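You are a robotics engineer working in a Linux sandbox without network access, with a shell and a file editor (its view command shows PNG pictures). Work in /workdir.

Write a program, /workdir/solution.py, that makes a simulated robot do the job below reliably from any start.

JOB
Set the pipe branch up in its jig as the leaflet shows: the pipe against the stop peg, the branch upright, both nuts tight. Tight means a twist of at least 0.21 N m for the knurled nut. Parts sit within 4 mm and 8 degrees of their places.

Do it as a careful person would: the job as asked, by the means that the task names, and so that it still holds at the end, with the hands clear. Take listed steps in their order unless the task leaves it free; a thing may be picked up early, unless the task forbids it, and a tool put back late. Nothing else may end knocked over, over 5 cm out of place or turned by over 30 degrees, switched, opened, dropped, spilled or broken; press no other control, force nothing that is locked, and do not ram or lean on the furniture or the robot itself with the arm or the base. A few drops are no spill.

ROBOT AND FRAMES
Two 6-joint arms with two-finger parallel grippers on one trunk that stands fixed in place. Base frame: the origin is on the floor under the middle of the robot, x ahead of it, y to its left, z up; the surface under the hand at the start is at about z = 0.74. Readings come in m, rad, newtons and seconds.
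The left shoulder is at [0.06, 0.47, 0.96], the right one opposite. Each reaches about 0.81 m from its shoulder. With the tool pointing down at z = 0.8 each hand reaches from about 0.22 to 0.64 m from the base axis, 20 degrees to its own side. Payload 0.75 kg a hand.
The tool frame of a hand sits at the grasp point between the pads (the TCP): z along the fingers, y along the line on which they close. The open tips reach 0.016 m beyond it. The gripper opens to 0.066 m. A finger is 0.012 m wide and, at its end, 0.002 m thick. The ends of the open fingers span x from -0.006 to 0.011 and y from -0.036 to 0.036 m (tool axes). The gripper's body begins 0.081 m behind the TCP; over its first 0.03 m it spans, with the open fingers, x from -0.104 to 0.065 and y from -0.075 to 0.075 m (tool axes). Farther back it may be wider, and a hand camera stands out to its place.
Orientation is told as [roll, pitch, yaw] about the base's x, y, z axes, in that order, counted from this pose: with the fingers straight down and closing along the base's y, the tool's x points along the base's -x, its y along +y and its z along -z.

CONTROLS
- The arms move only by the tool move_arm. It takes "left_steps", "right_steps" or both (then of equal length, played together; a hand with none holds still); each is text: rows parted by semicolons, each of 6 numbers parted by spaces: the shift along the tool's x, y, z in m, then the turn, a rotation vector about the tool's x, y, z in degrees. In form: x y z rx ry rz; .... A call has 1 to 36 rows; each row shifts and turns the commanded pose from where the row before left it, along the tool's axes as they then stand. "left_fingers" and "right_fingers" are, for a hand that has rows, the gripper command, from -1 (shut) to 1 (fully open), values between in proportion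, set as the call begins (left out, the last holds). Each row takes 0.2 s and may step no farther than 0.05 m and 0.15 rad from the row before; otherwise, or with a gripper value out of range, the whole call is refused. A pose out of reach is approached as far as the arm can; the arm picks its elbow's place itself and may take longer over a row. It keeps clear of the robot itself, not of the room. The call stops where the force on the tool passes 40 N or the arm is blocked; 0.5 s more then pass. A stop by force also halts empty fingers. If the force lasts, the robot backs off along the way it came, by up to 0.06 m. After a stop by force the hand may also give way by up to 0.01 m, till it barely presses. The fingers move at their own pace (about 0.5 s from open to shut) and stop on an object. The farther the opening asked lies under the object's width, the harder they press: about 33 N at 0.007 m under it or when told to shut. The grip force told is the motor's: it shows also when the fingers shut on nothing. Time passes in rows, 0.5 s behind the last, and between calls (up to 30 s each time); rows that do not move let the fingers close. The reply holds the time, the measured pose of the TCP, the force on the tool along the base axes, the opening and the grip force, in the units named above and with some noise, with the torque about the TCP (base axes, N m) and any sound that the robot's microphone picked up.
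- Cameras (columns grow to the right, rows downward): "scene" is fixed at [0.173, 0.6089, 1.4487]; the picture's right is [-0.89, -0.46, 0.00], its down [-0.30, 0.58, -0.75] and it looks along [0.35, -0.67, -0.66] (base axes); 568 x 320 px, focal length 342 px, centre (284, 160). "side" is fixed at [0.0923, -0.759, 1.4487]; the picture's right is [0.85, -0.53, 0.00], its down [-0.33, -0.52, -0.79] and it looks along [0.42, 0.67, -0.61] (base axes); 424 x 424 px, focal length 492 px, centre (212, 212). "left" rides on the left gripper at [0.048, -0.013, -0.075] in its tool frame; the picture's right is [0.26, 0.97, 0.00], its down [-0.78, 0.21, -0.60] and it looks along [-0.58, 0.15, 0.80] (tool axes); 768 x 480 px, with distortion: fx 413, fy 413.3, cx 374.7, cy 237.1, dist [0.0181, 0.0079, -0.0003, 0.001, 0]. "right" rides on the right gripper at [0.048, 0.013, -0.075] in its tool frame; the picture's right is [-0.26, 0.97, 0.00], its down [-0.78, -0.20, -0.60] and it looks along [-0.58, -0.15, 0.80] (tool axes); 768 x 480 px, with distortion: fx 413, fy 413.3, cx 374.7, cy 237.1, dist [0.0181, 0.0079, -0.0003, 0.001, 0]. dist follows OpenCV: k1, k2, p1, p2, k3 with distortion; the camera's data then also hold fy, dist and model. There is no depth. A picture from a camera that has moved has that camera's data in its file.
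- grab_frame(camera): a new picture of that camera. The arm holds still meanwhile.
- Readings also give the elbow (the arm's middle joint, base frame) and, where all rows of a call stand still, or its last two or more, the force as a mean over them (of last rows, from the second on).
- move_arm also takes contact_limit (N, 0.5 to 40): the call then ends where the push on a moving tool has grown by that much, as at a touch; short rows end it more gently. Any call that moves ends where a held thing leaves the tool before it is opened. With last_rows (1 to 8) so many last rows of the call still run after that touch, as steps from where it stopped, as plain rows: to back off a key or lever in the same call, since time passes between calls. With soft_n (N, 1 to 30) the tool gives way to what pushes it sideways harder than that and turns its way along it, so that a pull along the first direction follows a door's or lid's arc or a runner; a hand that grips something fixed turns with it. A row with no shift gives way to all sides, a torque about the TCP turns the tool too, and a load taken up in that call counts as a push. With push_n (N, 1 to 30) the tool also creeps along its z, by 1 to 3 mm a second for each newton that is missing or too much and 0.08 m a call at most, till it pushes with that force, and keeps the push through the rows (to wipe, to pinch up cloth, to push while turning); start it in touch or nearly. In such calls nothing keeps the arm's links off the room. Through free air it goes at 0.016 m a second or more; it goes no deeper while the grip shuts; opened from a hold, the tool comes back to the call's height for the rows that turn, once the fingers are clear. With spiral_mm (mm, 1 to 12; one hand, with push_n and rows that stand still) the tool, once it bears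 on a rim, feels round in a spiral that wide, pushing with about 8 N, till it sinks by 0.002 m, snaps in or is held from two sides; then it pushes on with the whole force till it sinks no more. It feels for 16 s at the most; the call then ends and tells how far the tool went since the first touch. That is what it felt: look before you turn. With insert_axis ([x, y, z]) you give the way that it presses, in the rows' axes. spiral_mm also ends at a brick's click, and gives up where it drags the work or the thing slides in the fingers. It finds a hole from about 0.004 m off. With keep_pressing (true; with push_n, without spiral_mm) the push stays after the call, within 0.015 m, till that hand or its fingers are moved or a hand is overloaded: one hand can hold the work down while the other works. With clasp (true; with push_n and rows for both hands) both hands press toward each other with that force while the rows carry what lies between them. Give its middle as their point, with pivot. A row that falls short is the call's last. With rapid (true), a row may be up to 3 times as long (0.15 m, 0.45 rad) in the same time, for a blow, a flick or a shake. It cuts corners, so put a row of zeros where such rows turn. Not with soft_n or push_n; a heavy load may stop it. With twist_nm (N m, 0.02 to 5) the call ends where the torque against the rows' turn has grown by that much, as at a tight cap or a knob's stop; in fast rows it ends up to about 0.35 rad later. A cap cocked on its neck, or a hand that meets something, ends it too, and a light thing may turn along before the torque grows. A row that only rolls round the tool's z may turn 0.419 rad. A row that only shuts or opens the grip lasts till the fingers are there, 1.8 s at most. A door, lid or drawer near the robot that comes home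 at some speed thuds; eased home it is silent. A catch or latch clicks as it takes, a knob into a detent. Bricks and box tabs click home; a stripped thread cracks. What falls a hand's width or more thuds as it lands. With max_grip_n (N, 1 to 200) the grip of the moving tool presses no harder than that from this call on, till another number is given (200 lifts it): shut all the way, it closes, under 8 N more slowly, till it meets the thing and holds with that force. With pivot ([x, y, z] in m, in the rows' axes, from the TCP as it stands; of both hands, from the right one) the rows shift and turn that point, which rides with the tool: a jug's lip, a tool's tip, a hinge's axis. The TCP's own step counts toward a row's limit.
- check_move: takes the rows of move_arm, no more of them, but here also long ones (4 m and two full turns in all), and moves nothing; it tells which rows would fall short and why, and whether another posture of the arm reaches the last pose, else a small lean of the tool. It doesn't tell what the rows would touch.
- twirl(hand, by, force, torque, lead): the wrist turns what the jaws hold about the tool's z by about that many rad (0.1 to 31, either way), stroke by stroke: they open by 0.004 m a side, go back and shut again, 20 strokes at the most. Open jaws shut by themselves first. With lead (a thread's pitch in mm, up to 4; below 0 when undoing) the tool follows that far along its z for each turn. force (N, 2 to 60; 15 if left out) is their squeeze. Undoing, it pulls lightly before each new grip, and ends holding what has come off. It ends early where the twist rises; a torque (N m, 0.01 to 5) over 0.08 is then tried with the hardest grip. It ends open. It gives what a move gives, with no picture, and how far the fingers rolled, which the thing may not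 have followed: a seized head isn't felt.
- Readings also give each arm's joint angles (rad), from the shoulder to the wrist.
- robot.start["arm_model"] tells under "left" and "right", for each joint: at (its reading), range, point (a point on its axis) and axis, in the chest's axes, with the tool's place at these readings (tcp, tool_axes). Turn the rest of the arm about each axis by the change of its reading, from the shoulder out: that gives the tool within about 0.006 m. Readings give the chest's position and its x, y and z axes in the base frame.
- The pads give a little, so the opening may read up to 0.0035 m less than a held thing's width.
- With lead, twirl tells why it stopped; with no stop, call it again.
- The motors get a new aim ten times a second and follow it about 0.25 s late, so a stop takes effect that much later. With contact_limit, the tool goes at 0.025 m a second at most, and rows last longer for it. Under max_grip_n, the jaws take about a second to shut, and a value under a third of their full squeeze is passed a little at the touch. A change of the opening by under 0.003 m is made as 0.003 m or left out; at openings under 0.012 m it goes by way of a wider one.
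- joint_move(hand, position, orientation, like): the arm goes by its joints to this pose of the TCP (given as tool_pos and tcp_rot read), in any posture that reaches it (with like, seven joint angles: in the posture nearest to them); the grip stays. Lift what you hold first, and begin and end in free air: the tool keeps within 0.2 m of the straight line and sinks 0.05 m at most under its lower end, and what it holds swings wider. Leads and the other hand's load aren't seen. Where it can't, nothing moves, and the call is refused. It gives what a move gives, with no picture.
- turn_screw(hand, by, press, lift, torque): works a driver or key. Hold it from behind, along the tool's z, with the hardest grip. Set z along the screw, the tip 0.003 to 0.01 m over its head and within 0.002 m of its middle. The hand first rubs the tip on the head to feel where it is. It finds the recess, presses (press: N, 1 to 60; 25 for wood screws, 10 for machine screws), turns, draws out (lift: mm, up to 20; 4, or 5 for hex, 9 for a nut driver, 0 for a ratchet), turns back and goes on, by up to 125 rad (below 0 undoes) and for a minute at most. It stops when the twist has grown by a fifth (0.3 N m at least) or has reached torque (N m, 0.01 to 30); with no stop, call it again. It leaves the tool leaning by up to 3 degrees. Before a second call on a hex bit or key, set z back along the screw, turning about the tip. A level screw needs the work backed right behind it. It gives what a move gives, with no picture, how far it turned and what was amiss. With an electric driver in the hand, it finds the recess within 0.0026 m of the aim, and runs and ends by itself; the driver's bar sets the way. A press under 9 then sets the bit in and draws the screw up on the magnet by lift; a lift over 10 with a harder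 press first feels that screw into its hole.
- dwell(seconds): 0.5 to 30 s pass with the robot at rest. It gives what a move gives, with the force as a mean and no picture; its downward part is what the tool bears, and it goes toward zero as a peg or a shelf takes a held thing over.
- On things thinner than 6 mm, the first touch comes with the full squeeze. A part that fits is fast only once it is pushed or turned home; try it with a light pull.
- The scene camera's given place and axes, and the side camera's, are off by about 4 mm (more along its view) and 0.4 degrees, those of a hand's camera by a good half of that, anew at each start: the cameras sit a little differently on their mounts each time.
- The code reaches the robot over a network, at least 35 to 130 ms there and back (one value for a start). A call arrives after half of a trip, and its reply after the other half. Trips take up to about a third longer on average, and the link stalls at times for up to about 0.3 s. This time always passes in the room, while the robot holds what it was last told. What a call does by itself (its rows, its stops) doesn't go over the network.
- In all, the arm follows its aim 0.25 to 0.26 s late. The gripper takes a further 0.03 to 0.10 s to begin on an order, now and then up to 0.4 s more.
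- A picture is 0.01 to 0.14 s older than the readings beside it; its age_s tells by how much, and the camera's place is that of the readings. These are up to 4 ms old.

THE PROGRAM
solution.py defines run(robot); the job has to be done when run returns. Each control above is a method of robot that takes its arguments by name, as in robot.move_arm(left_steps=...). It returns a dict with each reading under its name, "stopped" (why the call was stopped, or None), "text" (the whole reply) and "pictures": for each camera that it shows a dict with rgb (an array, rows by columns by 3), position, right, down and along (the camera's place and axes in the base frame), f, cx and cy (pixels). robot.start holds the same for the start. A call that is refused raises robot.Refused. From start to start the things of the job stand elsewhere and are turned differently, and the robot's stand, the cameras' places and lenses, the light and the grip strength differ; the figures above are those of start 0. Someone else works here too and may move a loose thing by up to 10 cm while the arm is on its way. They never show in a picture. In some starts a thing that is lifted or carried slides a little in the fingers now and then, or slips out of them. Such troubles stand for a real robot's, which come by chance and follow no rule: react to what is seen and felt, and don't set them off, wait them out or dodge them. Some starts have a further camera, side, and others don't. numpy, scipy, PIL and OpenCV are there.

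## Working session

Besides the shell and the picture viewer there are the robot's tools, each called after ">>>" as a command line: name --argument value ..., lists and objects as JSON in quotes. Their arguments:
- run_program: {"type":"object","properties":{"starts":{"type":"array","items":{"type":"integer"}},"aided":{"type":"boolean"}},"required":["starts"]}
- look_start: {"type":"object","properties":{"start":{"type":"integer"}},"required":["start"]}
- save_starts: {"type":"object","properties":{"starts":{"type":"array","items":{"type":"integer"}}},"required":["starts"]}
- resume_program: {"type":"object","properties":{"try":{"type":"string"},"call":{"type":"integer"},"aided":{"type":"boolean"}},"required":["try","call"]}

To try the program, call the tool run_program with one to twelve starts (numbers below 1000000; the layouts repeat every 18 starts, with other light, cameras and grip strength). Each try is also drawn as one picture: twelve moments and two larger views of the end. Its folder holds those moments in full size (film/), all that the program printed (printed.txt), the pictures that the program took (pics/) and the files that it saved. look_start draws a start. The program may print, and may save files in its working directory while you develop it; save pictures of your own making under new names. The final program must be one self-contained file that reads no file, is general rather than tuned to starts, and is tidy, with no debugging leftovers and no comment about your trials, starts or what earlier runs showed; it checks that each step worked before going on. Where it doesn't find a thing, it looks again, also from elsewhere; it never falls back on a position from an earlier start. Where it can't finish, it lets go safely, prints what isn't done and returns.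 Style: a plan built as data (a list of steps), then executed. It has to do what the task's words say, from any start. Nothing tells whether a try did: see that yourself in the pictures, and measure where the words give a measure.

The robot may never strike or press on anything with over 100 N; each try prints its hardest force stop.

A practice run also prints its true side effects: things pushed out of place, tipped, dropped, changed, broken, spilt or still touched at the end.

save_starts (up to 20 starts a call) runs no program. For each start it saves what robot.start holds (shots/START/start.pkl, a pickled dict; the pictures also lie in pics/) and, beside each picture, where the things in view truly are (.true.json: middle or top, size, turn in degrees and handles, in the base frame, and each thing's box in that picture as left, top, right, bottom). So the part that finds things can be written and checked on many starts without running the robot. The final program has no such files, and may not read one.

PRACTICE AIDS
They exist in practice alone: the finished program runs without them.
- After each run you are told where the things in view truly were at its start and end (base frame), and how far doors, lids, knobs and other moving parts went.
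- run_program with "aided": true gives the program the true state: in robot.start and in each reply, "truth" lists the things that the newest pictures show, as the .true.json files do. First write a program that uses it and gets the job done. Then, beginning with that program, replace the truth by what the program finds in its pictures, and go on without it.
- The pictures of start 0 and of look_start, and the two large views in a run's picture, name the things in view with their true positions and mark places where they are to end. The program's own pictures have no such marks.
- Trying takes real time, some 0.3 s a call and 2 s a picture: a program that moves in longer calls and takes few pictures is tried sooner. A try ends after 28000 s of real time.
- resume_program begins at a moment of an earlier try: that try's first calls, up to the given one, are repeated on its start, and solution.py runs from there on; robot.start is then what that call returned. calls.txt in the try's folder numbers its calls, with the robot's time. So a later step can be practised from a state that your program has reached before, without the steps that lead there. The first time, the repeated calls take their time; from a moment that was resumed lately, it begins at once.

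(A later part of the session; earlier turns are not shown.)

```bash
cd /workdir && cat dev/lib.py dev/mk.py dev/sv.py dev/t1.py dev/t2.py dev/t3.py dev/e4.py
```

```text
import glob,pickle,json,sys,time
def load(upto='99'):
    code=''.join(open(f).read() for f in sorted(glob.glob('/workdir/src/*.py')) if f.split('/')[-1][:2]<=upto)
    open('/workdir/dev/built.py','w').write(code)
load()
sys.path.insert(0,'/workdir/dev')
from built import *
from mont import mont,zoom
np.set_printoptions(precision=2,suppress=True,linewidth=200)
def draw(pic,items,box=None,s=2,gamma=0.7):
    """items: list of (pixels,color)"""
    x0,y0,x1,y1=box or (0,0,*pic.size)
    x0=max(0,int(x0));y0=max(0,int(y0));x1=int(x1);y1=int(y1)
    c=cv2.resize(pic.rgb[y0:y1,x0:x1],None,fx=s,fy=s,interpolation=cv2.INTER_CUBIC)
    c=(255*(c/255.)**gamma).astype(np.uint8).copy()
    for px,col in items:
        for u,v in px:
            cv2.circle(c,(int(((u-x0+.5)*s-.5)*16),int(((v-y0+.5)*s-.5)*16)),int(16*(0.6 if s<3 else 1)),col,-1,cv2.LINE_AA,4)
    return c
def hmap(h,top=0.12):
    im=cv2.applyColorMap(np.clip(np.sqrt(h/top)*255,0,255).astype(np.uint8),cv2.COLORMAP_JET)[::-1,::-1,::-1].copy()
    im[h[::-1,::-1]==0]=0
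    return im
#!/usr/bin/env python
"""mk.py [extra files...] [-u NN]: builds solution.py from src (up to NN) plus extra dev files"""
import sys,glob
a=sys.argv[1:];upto='99'
if '-u' in a:
    k=a.index('-u');upto=a[k+1];a=a[:k]+a[k+2:]
code=''.join(open(f).read() for f in sorted(glob.glob('/workdir/src/*.py')) if f.split('/')[-1][:2]<=upto)
for f in a: code+='\n\n'+open(f).read()
open('/workdir/solution.py','w').write(code)
compile(code,'solution.py','exec')
print(len(code.splitlines()),'lines')
from lib import *
def slog(n): return pickle.load(open(f'/workdir/runs/{"013" if n<12 else "014"}_start{n}/log.pkl','rb'))
def sstart(n): return pickle.load(open(f'/workdir/shots/{n}/start.pkl','rb'))
def truths(n):
    out={}
    for l in slog(n):
        for t in l[3] or []: out[(t['name'],tuple(t['centre']))]=t
    return list(out.values())
OX={0:(0,0),1:(5,0),2:(5,5),3:(5,5),4:(5,10),5:(5,10),6:(5,5),7:(0,0),8:(5,5),9:(5,5),10:(5,5),11:(5,5),12:(0,5),13:(0,0),14:(0,0),15:(0,-5),16:(0,0),17:(0,10)}
def b2w(n): return shift(-0.4685-OX[n%18][0]/100,0.06-OX[n%18][1]/100,-0.74)
NAMES={'vee block':'vee','clamp strap':'strap','drilled pipe':'pipe','stop peg':'peg','branch saddle':'saddle','short branch pipe':'branch','pipe flange':'flange','knurled nut':'nut'}
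def tpose(t,n):
    k=NAMES[t['name']];c=np.array(t['centre'])
    if k!='pipe': c[2]=t['foot_top_z'][0]
    return k,b2w(n)@shift(*c)@rot_z((t['yaw']+(90 if k in('vee','strap') else 0))*DEG)
def tparts(n):
    o=[]
    for t in truths(n):
        if t['name'] in NAMES:
            k,p=tpose(t,n)
            if not any(k==k2 and np.linalg.norm(p[:3,3]-p2[:3,3])<.01 for k2,p2 in o): o.append((k,p))
    return o
from sv import *
def rays(pic,px):
    n=cv2.undistortPoints(np.asarray(px,np.float64).reshape(-1,1,2),np.array([[pic.focal[0],0,pic.centre[0]],[0,pic.focal[1],pic.centre[1]],[0,0,1]]),pic.dist).reshape(-1,2)
    return np.c_[n,np.ones(len(n))]
def onplane(v,px,z):
    r=rays(v.picture,px)@v.camera[:3,:3].T;o=v.camera[:3,3]
    return o+r*((z-o[2])/np.minimum(r[:,2],-1e-3))[:,None]
def evidence(views,masks,P):
    s=np.zeros(P.shape[:-1]);n=s+0.3
    for v,m in zip(views,masks):
        px=v.picture.project(carry(inverse(v.camera),P)).astype(np.float32)
        s+=cv2.remap(m*v.picture.open_view,px,None,cv2.INTER_NEAREST);n+=cv2.remap(v.picture.open_view,px,None,cv2.INTER_NEAREST)
    return s/n,n
def planar(h,pts):
    c,s=np.cos(h[:,2:]),np.sin(h[:,2:])
    return np.stack([h[:,:1]+c*pts[:,0]-s*pts[:,1],h[:,1:2]+s*pts[:,0]+c*pts[:,1],0*c+pts[:,2]],-1)
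def locate(v):
    rgb=v.picture.rgb.astype(np.float32)+4
    blue=(rgb[...,2]>1.6*rgb[...,0]).astype(np.float32)
    pts=np.array([(x,y,PLATE_TOP) for x in np.linspace(-52,80,10) for y in np.linspace(-149,149,20)])*MM
    rng=np.random.default_rng(0)
    def score(h):
        e,n=evidence([v],[blue],planar(h,pts));return (2*e*n-(n-0.3)).mean(1)
    h=rng.uniform(-1,1,(3000,3))*[.13,.16,.2]
    for w in (1,.5,.3,.15,.08):
        best=h[np.argsort(-score(h))[:10]]
        h=np.vstack([best,np.repeat(best,30,0)+w*rng.normal(size=(300,3))*[.015,.015,.08]])
    return best[0],score(best[:1])[0]
def calib(n,verbose=False):
    class R: start=sstart(n)
    b=Belief();base=b.add(shift(-0.49, 0.03, -0.74), doubt([50,60,3],[.3,.3,2]))
    arms={h:Arm(R,h,b,base) for h in('left','right')}
    views=[View(arms[l[0]],l[2]) for l in slog(n)]
    out=[]
    for v in views: v.resume();v.check_mount()
    for k in (9,3):
        v=views[k];v.resume()
        h,s=locate(v)
        links=v.links(np.eye(4));back=inverse(v.camera)
        f=fit(v.picture,[(JIG,np.eye(4))],back,b.spread(links),start=np.r_[h[:2],0,0,0,h[2]])
        out.append('%d:%.2f/%.2f'%(k,s,f.support))
        if f.support>0.4: v.learn(links,f)
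    for k in (11,5,10,4,8,2,7,1,6,0):
        v=views[k];v.resume();f=v.check_jig(tries=3);out.append('%.2f(%d)'%(f.support,f.count))
    for v in views:
        v.resume();f=v.check_jig() 
    print(n,' '.join(out),(inverse(base.value)[:3,3]*1000).round(0),round(heading(base.value)/DEG,1),[(a.offsets.value/DEG).round(1) for a in arms.values()] if verbose else '')
    return b,base,arms,views
if __name__=='__main__':
    t=time.time()
    for n in range(18):
        b,base,arms,views=calib(n)
        pickle.dump((base.value,[v.camera for v in views]),open(f'/tmp/cal{n}.pkl','wb'))
    print(time.time()-t)
from t1 import *
import built
SH={k:getattr(built,k+'_shape')() for k in NAMES.values()}
def cached(n):
    class R: start=sstart(n)
    b=Belief();base=b.add(np.eye(4),doubt(1,1))
    arms={h:Arm(R,h,b,base) for h in('left','right')}
    views=[View(arms[l[0]],l[2]) for l in slog(n)]
    for v,c in zip(views,pickle.load(open(f'/tmp/cal{n}.pkl','rb'))[1]): v.camera=c
    return views
def feats(v):
    lg=np.log(cv2.GaussianBlur(v.picture.rgb.astype(np.float32),(0,0),1.0)+8)
    f=np.dstack([lg[...,0]-lg[...,1],lg[...,2]-lg[...,1],lg.mean(2)])
    s=f[::4,::4][v.picture.open_view[::4,::4]>0]
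    w=s[(s[:,0]-s[:,1]>0.3)&(s[:,2]>3.6)]
    wood=np.median(w,0)
    return f-wood,wood
if __name__=='__main__':
    D={k:[] for k in list(SH)+['plate','rest','block','all']}
    for n in range(18):
        views=cached(n);parts=tparts(n);W=[]
        for v in views:
            f,wood=feats(v);W.append(wood)
            items=[(k,carry(p,[(x,y,SH[k].box[1,2]*0.85) for x,y in {'vee':[(.01,0),(-.01,0),(.02,0),(-.02,0)],'strap':[(-.01,0),(-.03,0),(.018,0)],'pipe':[(x,y) for x in(-.09,-.05,.05,.09) for y in(-.01,0,.01)],'peg':[(0,0)],'branch':[(0,0),(.006,0),(-.006,0)],'saddle':[(0,0),(.012,0),(0,.012),(-.012,0)],'flange':[(.017,0),(0,.017),(-.017,0)],'nut':[(.009,0),(0,.009),(-.009,0)]}[k]])) for k,p in parts]
            items.append(('plate',np.array([(0,y,.0155) for y in(-.07,0,.07)])))
            items.append(('rest',np.array([(-.032,y,.004) for y in(-.35,-.315,-.28)])))
            items.append(('all',np.c_[np.random.uniform([-.2,-.4],[.18,.35],(30,2)),np.zeros(30)]))
            for k,P in items:
                pc=carry(inverse(v.camera),P);ok=v.picture.sees(pc);px=np.rint(v.picture.project(pc)[ok]).astype(int)
                D[k]+=list(f[px[:,1],px[:,0]])
        W=np.array(W)
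        if n<6: print(n,W[:6].mean(0),W[:6].std(0),W[6:].mean(0),W[6:].std(0))
    for k,d in D.items():
        if d: print(k.ljust(7),len(d),*[np.percentile(np.array(d)[:,j],[5,25,50,75,95]) for j in range(3)])
    pickle.dump(D,open('/tmp/col.pkl','wb'))
from t2 import *
KS=dict(vee=VEE,strap=STRAP,pipe=PIPE,peg=PEG,saddle=SADDLE,branch=BRANCH,flange=FLANGE,nut=NUT)
def prep(n):
    views=cached(n)
    views[0].arm.wood=wood_colour(views[:6]);views[6].arm.wood=wood_colour(views[6:])
    return views
if __name__=='__main__':
  t=time.time()
  for n in range(18):
    views=prep(n);parts=tparts(n);S={};o=[]
    for k,K in KS.items():
        st=S.setdefault(K.tint,None) or Stain(views,[K.tint]);S[K.tint]=st
        c=sorted(likely_poses(st,K,K.rests[0] if k!='pipe' else shift(z=.005)@K.rests[0],WORK_AREA,10),key=lambda c:-c[0])
        good=[];bad=[]
        for kk,p in parts:
            if kk==k:
                m=[(s,np.linalg.norm((q-p)[:2,3])*1e3) for s,q in c if np.linalg.norm((q-p)[:2,3])<.015]
                good.append('%.2f/%.0f'%m[0] if m else 'MISS')
        bad=[(s,min(parts,key=lambda kp:np.linalg.norm((q-kp[1])[:2,3])),q) for s,q in c if all(np.linalg.norm((q-p)[:2,3])>(.1 if k=='pipe' else .03) for kk,p in parts if kk==k)]
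        o.append(k[:3]+' '+','.join(good)+(' [%.2f %s]'%(bad[0][0],bad[0][1][0][:3] if np.linalg.norm((bad[0][2]-bad[0][1][1])[:2,3])<.1 else '-') if bad and bad[0][0]>.25 else ''))
    print(n,' | '.join(o))
  print(time.time()-t)
import pickle
def tool(arm, x,y,z,tilt,az=0):
    a = np.arctan2(y-arm.shoulder[1],x-arm.shoulder[0])+az*DEG
    return shift(x,y,z) @ rot_z(a) @ rot_y(-tilt*DEG) @ TOOL_DOWN
def line(arm,goal,pace):
    start=arm.hand;step=step_of(inverse(start)@goal)
    q=arm.joints_for(np.array([start@nudge(step*t) for t in np.linspace(0,1,12)]))
    lead=arm.command-arm.joints;path=[arm.command]
    for a,b in zip(q,q[1:]):
        ch=b-a
        lead=np.where(ch>2e-4,np.maximum(lead,LEAD_UP),np.where(ch<-2e-4,np.minimum(lead,LEAD_DOWN),lead))
        path.append(b+lead)
    arm.send(arm.paced(path,pace))
def run(robot):
    belief = Belief()
    base = belief.add(np.eye(4), doubt([30,30,3],[.3,.3,3]))
    arm=Arm(robot,'right',belief,base);left=Arm(robot,'left',belief,base)
    left.swing([left.backward(tool(left,.26,.47,1.1,0))])
    rng=np.random.default_rng(1);log=[]
    def note(tag,goal):
        log.append((tag,arm.joints.copy(),arm.command,arm.joints_for(goal),arm.hand,goal,arm.force,arm.moment,arm.reply['time']))
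    def push(d,n):
        c=arm.aim
        arm.send([arm.backward(shift(*(d*(k+1)/n))@c) for k in range(n)])
    for P in ((.5,-.05,.93,30,0),(.45,-.2,.9,0,0),(.33,-.3,.88,0,0),(.5,-.02,.93,42,30)):
        G=tool(arm,*P)
        for name,gain,row,dz in (('A',1,.001,0),('B',.6,.0005,0),('C',.7,.001,.0015),('D',1,.0003,0)):
            arm.swing([arm.joints_for(shift(*rng.normal(size=2)*.02,.05)@G)])
            line(arm,shift(z=.01)@G,0.01);note(name+'s',G)
            for it in range(7):
                e=(G-arm.hand)[:3,3]*gain;e[2]=-dz
                push(e,int(np.linalg.norm(e)/row)+1);note(name+str(it),G)
    pickle.dump(log,open('log.pkl','wb'))
```

View /workdir/start0/pics/000_scene.png

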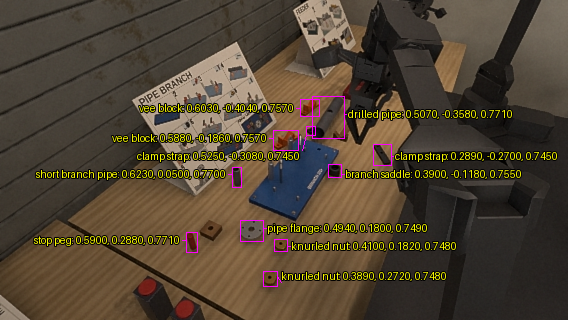

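```bash
cd /workdir && ls v | head -80; ls runs; ls runs/006_start0 runs/006_start0/pics | head -60; cat runs/013_start0/printed.txt | head -40; cat shots/0/pics/000_side.true.json | head -c 3000
```

```text
a.png
b.png
scene0.png
scene1.png
side0.png
side1.png
002_start1
003_start0
004_start0
004_start1
005_start0
006_start0
006_start2
006_start3
007_start12
007_start2
007_start8
008_start12
008_start8
009_start8
010_start8
011_start0
012_start0
013_start0
013_start1
013_start10
013_start11
013_start2
013_start3
013_start4
013_start5
013_start6
013_start7
013_start8
013_start9
014_start12
014_start13
014_start14
014_start15
014_start16
014_start17
015_start3
015_start4
016_start3
016_start4
017_start3
018_start3
runs/006_start0:
calls.txt
film
film.png
log.pkl
pics
printed.txt
solution.py

runs/006_start0/pics:
000_left.json
000_left.png
000_right.json
000_right.png
000_scene.json
000_scene.png
000_side.json
000_side.png
005_right.json
005_right.png
007_right.json
007_right.png
009_right.json
009_right.png
012_right.json
012_right.png
014_right.json
014_right.png
016_right.json
016_right.png
019_right.json
019_right.png
021_right.json
021_right.png
023_right.json
023_right.png
026_right.json
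026_right.png
028_right.json
028_right.png
031_right.json
031_right.png
033_right.json
033_right.png
036_right.json
036_right.png
038_right.json
038_right.png
041_right.json
041_right.png
045_left.json
045_left.png
047_left.json
047_left.png
050_left.json
050_left.png
053_left.json
053_left.png
056_left.json
056_left.png
{"time_s": 0.0, "things": [{"name": "vee block", "centre": [0.588, -0.186, 0.757], "size": [0.024, 0.092, 0.034], "yaw": 160.0, "tilt": 0, "foot_top_z": [0.74, 0.774], "box": [254, 239, 279, 276]}, {"name": "clamp strap", "centre": [0.525, -0.308, 0.745], "size": [0.022, 0.091, 0.01], "yaw": -27.0, "tilt": 0, "foot_top_z": [0.74, 0.75], "box": [273, 289, 282, 330]}, {"name": "vee block", "centre": [0.603, -0.404, 0.757], "size": [0.024, 0.092, 0.034], "yaw": 170.0, "tilt": 0, "foot_top_z": [0.74, 0.774], "box": [326, 303, 367, 349]}, {"name": "clamp strap", "centre": [0.289, -0.27, 0.745], "size": [0.022, 0.091, 0.01], "yaw": -141.0, "tilt": 0, "foot_top_z": [0.74, 0.75], "box": [129, 337, 183, 365]}, {"name": "drilled pipe", "centre": [0.507, -0.358, 0.771], "size": [0.24, 0.042, 0.042], "yaw": -85.0, "tilt": 5, "foot_top_z": [0.739, 0.802], "box": [236, 269, 350, 382]}, {"name": "stop peg", "centre": [0.59, 0.288, 0.771], "size": [0.016, 0.016, 0.062], "yaw": -12.0, "tilt": 0, "foot_top_z": [0.74, 0.802], "box": [157, 137, 164, 159]}, {"name": "branch saddle", "centre": [0.39, -0.118, 0.755], "size": [0.034, 0.034, 0.03], "yaw": -84.0, "tilt": 0, "foot_top_z": [0.74, 0.77], "box": [157, 260, 175, 281]}, {"name": "short branch pipe", "centre": [0.623, 0.05, 0.77], "size": [0.021, 0.021, 0.06], "yaw": -110.0, "tilt": 0, "foot_top_z": [0.74, 0.8], "box": [214, 175, 223, 200]}, {"name": "pipe flange", "centre": [0.494, 0.18, 0.749], "size": [0.058, 0.058,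 0.018], "yaw": -118.0, "tilt": 0, "foot_top_z": [0.74, 0.758], "box": [135, 176, 159, 192]}, {"name": "knurled nut", "centre": [0.41, 0.182, 0.748], "size": [0.03, 0.03, 0.016], "yaw": -35.0, "tilt": 0, "foot_top_z": [0.74, 0.756], "box": [109, 189, 122, 200]}, {"name": "knurled nut", "centre": [0.389, 0.272, 0.748], "size": [0.03, 0.03, 0.016], "yaw": 98.0, "tilt": 0, "foot_top_z": [0.74, 0.756], "box": [87, 175, 100, 185]}]}
```

```bash
cd /workdir && cat dev/mont.py; cat runs/013_start0/calls.txt | head -20; python - <<'E'
import sys;sys.path.insert(0,'dev')
import cv2,numpy as np,glob
fs=sorted(glob.glob('runs/006_start0/pics/0*_right.png'))[1:]+sorted(glob.glob('runs/006_start0/pics/0*_left.png'))[1:]
ims=[cv2.resize(cv2.imread(f),(384,240)) for f in fs[:20]]
while len(ims)%4: ims.append(ims[0]*0)
cv2.imwrite('v/a.png',np.vstack([np.hstack(ims[i:i+4]) for i in range(0,len(ims),4)]))
print(fs)
E
```

```text
import cv2,numpy as np
def mont(ims,cols,out,scale=0.5,gamma=0.7,labels=None):
    ims=[cv2.resize(i,None,fx=scale,fy=scale,interpolation=cv2.INTER_AREA if scale<1 else cv2.INTER_CUBIC) for i in ims]
    H=max(i.shape[0] for i in ims);W=max(i.shape[1] for i in ims)
    o=np.zeros((H*((len(ims)+cols-1)//cols),W*cols,3),np.uint8)
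    for k,i in enumerate(ims):
        i=(255*(i/255.)**gamma).astype(np.uint8).copy()
        cv2.putText(i,str(labels[k] if labels else k),(3,14),0,0.5,(255,255,0),1)
        o[k//cols*H:k//cols*H+i.shape[0],k%cols*W:k%cols*W+i.shape[1]]=i
    cv2.imwrite(out,o[:,:,::-1])
def zoom(im,x0,y0,x1,y1,s,out=None,gamma=0.7,grid=20):
    c=cv2.resize(im[y0:y1,x0:x1],None,fx=s,fy=s,interpolation=cv2.INTER_CUBIC)
    c=(255*(c/255.)**gamma).astype(np.uint8).copy()
    if grid:
        for x in range((x0//grid+1)*grid,x1,grid):
            X=int((x-x0+.5)*s-.5);cv2.line(c,(X,0),(X,6),(255,255,0),1);cv2.putText(c,str(x),(X-12,18),0,0.35,(255,255,0),1)
        for y in range((y0//grid+1)*grid,y1,grid):
            Y=int((y-y0+.5)*s-.5);cv2.line(c,(0,Y),(6,Y),(255,255,0),1);cv2.putText(c,str(y),(8,Y+4),0,0.35,(255,255,0),1)
    if out: cv2.imwrite(out,c[:,:,::-1])
    return c
1 3.3 s move_arm
2 5.7 s move_arm
3 7.2 s move_arm
4 8.3 s dwell
5 8.3 s grab_frame
6 10.4 s move_arm
7 11.4 s dwell
8 11.5 s grab_frame
9 13.5 s move_arm
10 14.6 s dwell
11 14.6 s grab_frame
12 16.6 s move_arm
13 17.7 s dwell
14 17.7 s grab_frame
15 19.5 s move_arm
16 20.6 s dwell
17 20.7 s grab_frame
18 22.5 s move_arm
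19 23.5 s dwell
20 23.6 s grab_frame
['runs/006_start0/pics/005_right.png', 'runs/006_start0/pics/007_right.png', 'runs/006_start0/pics/009_right.png', 'runs/006_start0/pics/012_right.png', 'runs/006_start0/pics/014_right.png', 'runs/006_start0/pics/016_right.png', 'runs/006_start0/pics/019_right.png', 'runs/006_start0/pics/021_right.png', 'runs/006_start0/pics/023_right.png', 'runs/006_start0/pics/026_right.png', 'runs/006_start0/pics/028_right.png', 'runs/006_start0/pics/031_right.png', 'runs/006_start0/pics/033_right.png', 'runs/006_start0/pics/036_right.png', 'runs/006_start0/pics/038_right.png', 'runs/006_start0/pics/041_right.png', 'runs/006_start0/pics/045_left.png', 'runs/006_start0/pics/047_left.png', 'runs/006_start0/pics/050_left.png', 'runs/006_start0/pics/053_left.png', 'runs/006_start0/pics/056_left.png', 'runs/006_start0/pics/058_left.png', 'runs/006_start0/pics/061_left.png', 'runs/006_start0/pics/063_left.png', 'runs/006_start0/pics/065_left.png', 'runs/006_start0/pics/068_left.png', 'runs/006_start0/pics/070_left.png', 'runs/006_start0/pics/073_left.png', 'runs/006_start0/pics/075_left.png', 'runs/006_start0/pics/078_left.png', 'runs/006_start0/pics/080_left.png', 'runs/006_start0/pics/083_left.png']
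```

View /workdir/v/a.png

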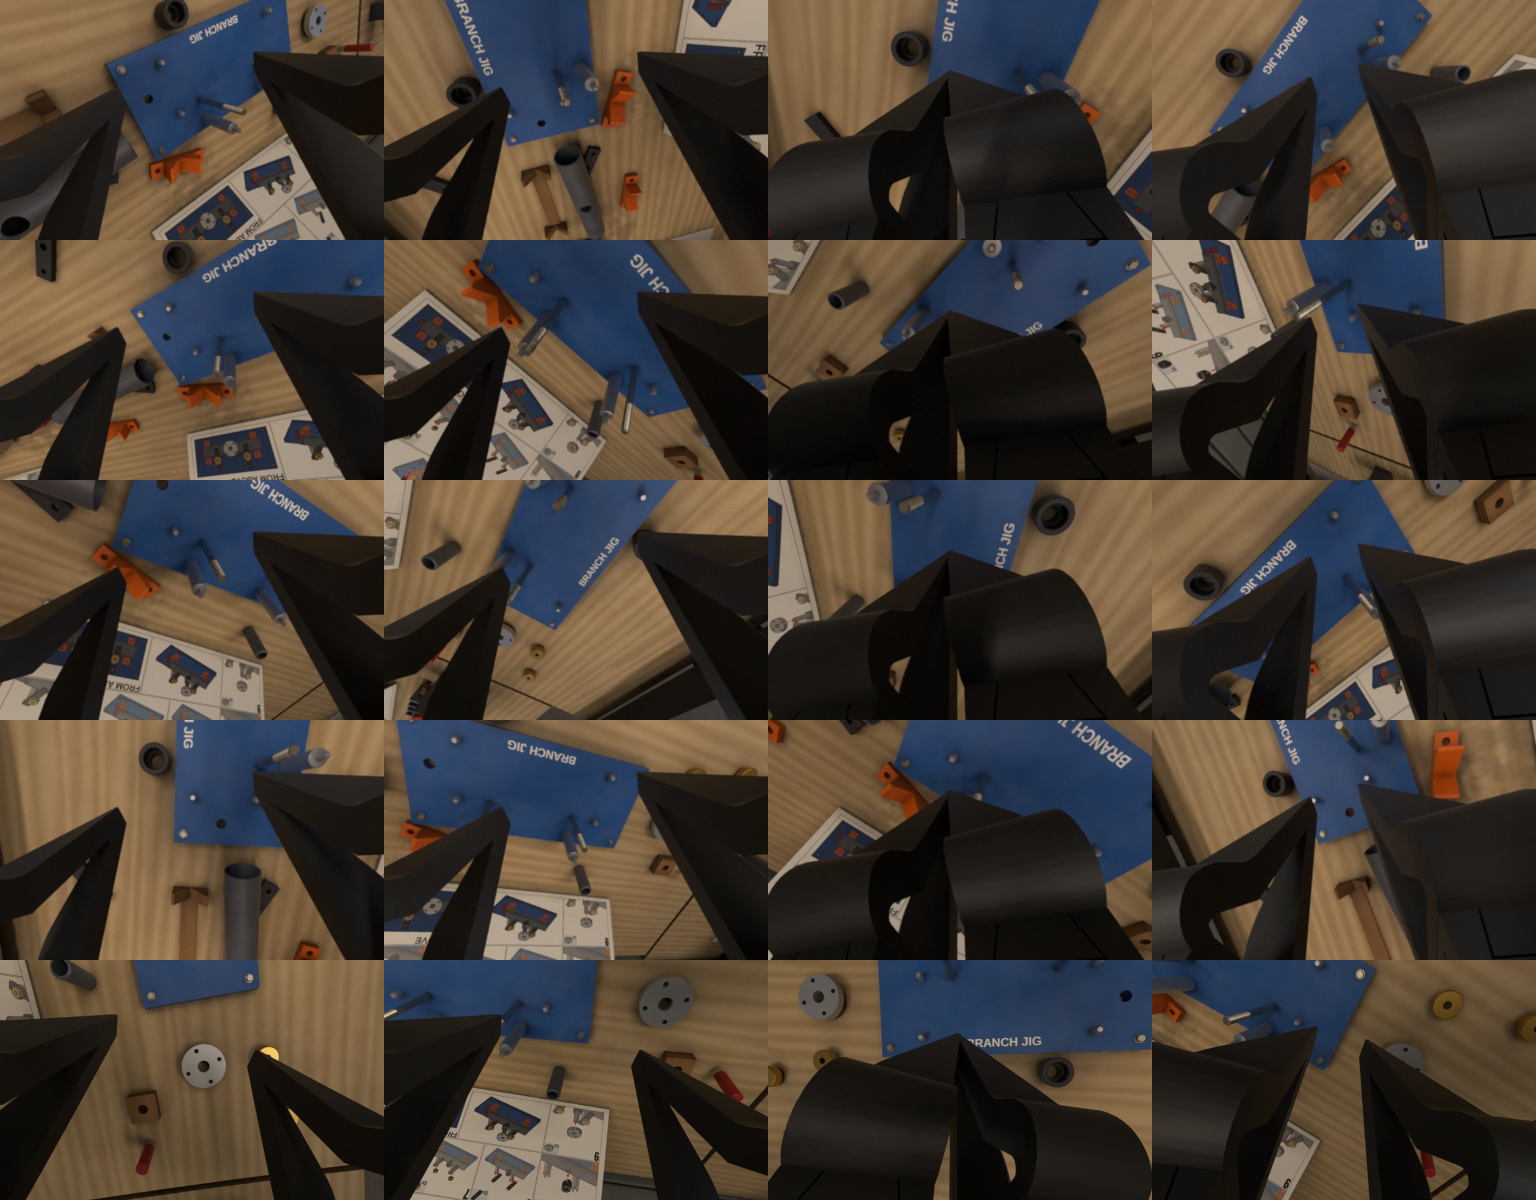

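```bash
cd /workdir && ls runs/009_start8/pics runs/010_start8/pics runs/011_start0/pics runs/005_start0/pics runs/003_start0/pics | grep png | tr '\n' ' '; python - <<'E'
import cv2,numpy as np,glob
fs=[f for d in ('003_start0','005_start0','009_start8','010_start8','011_start0') for f in sorted(glob.glob(f'runs/{d}/pics/*.png')) if '/000_' not in f]
ims=[cv2.putText(cv2.resize(cv2.imread(f),(256,160)),f[5:8]+f[f.rfind('/'):-4],(2,12),0,.4,(0,255,255)) for f in fs[:48]]
while len(ims)%6: ims.append(ims[0]*0)
cv2.imwrite('v/a.png',np.vstack([np.hstack(ims[i:i+6]) for i in range(0,len(ims),6)]))
print(len(fs))
E
```

```text
000_left.png 000_right.png 000_scene.png 000_side.png 003_right.png 006_right.png 008_right.png 010_right.png 012_right.png 014_right.png 017_right.png 019_right.png 021_right.png 024_right.png 000_left.png 000_right.png 000_scene.png 000_side.png 000_left.png 000_right.png 000_scene.png 000_side.png 006_right.png 008_right.png 011_right.png 013_right.png 016_right.png 021_right.png 022_left.png 024_right.png 025_left.png 027_right.png 028_left.png 030_right.png 031_left.png 034_right.png 035_left.png 037_right.png 038_left.png 040_right.png 041_left.png 000_left.png 000_right.png 000_scene.png 000_side.png 006_right.png 008_right.png 011_right.png 013_right.png 015_right.png 000_left.png 000_right.png 000_scene.png 000_side.png 34
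```

View /workdir/v/a.png

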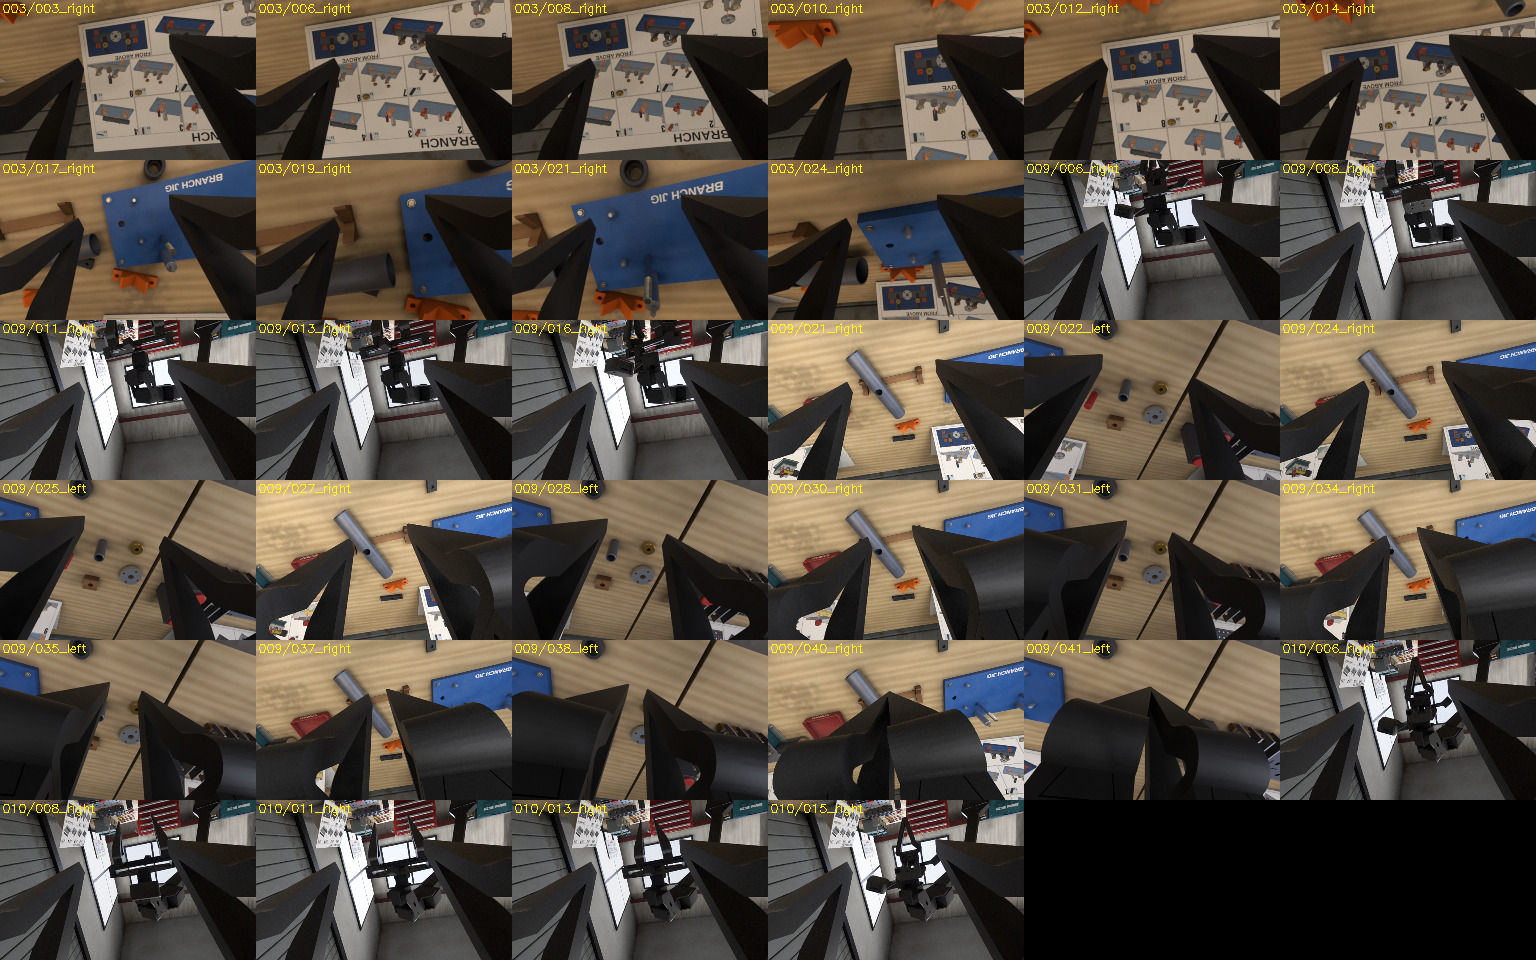

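```bash
cd /workdir && python - <<'E'
import cv2,numpy as np,glob
ims=[cv2.imread(f'runs/003_start0/pics/{k}_right.png')[::-1,::-1] for k in ('003','008','012','014')]
ims=[(255*(cv2.resize(i[:,100:600],None,fx=1.6,fy=1.6,interpolation=cv2.INTER_CUBIC)/255.)**.7).astype(np.uint8) for i in ims]
cv2.imwrite('v/a.png',np.vstack([np.hstack(ims[:2]),np.hstack(ims[2:])]))
E
```

```text
(no output)
```

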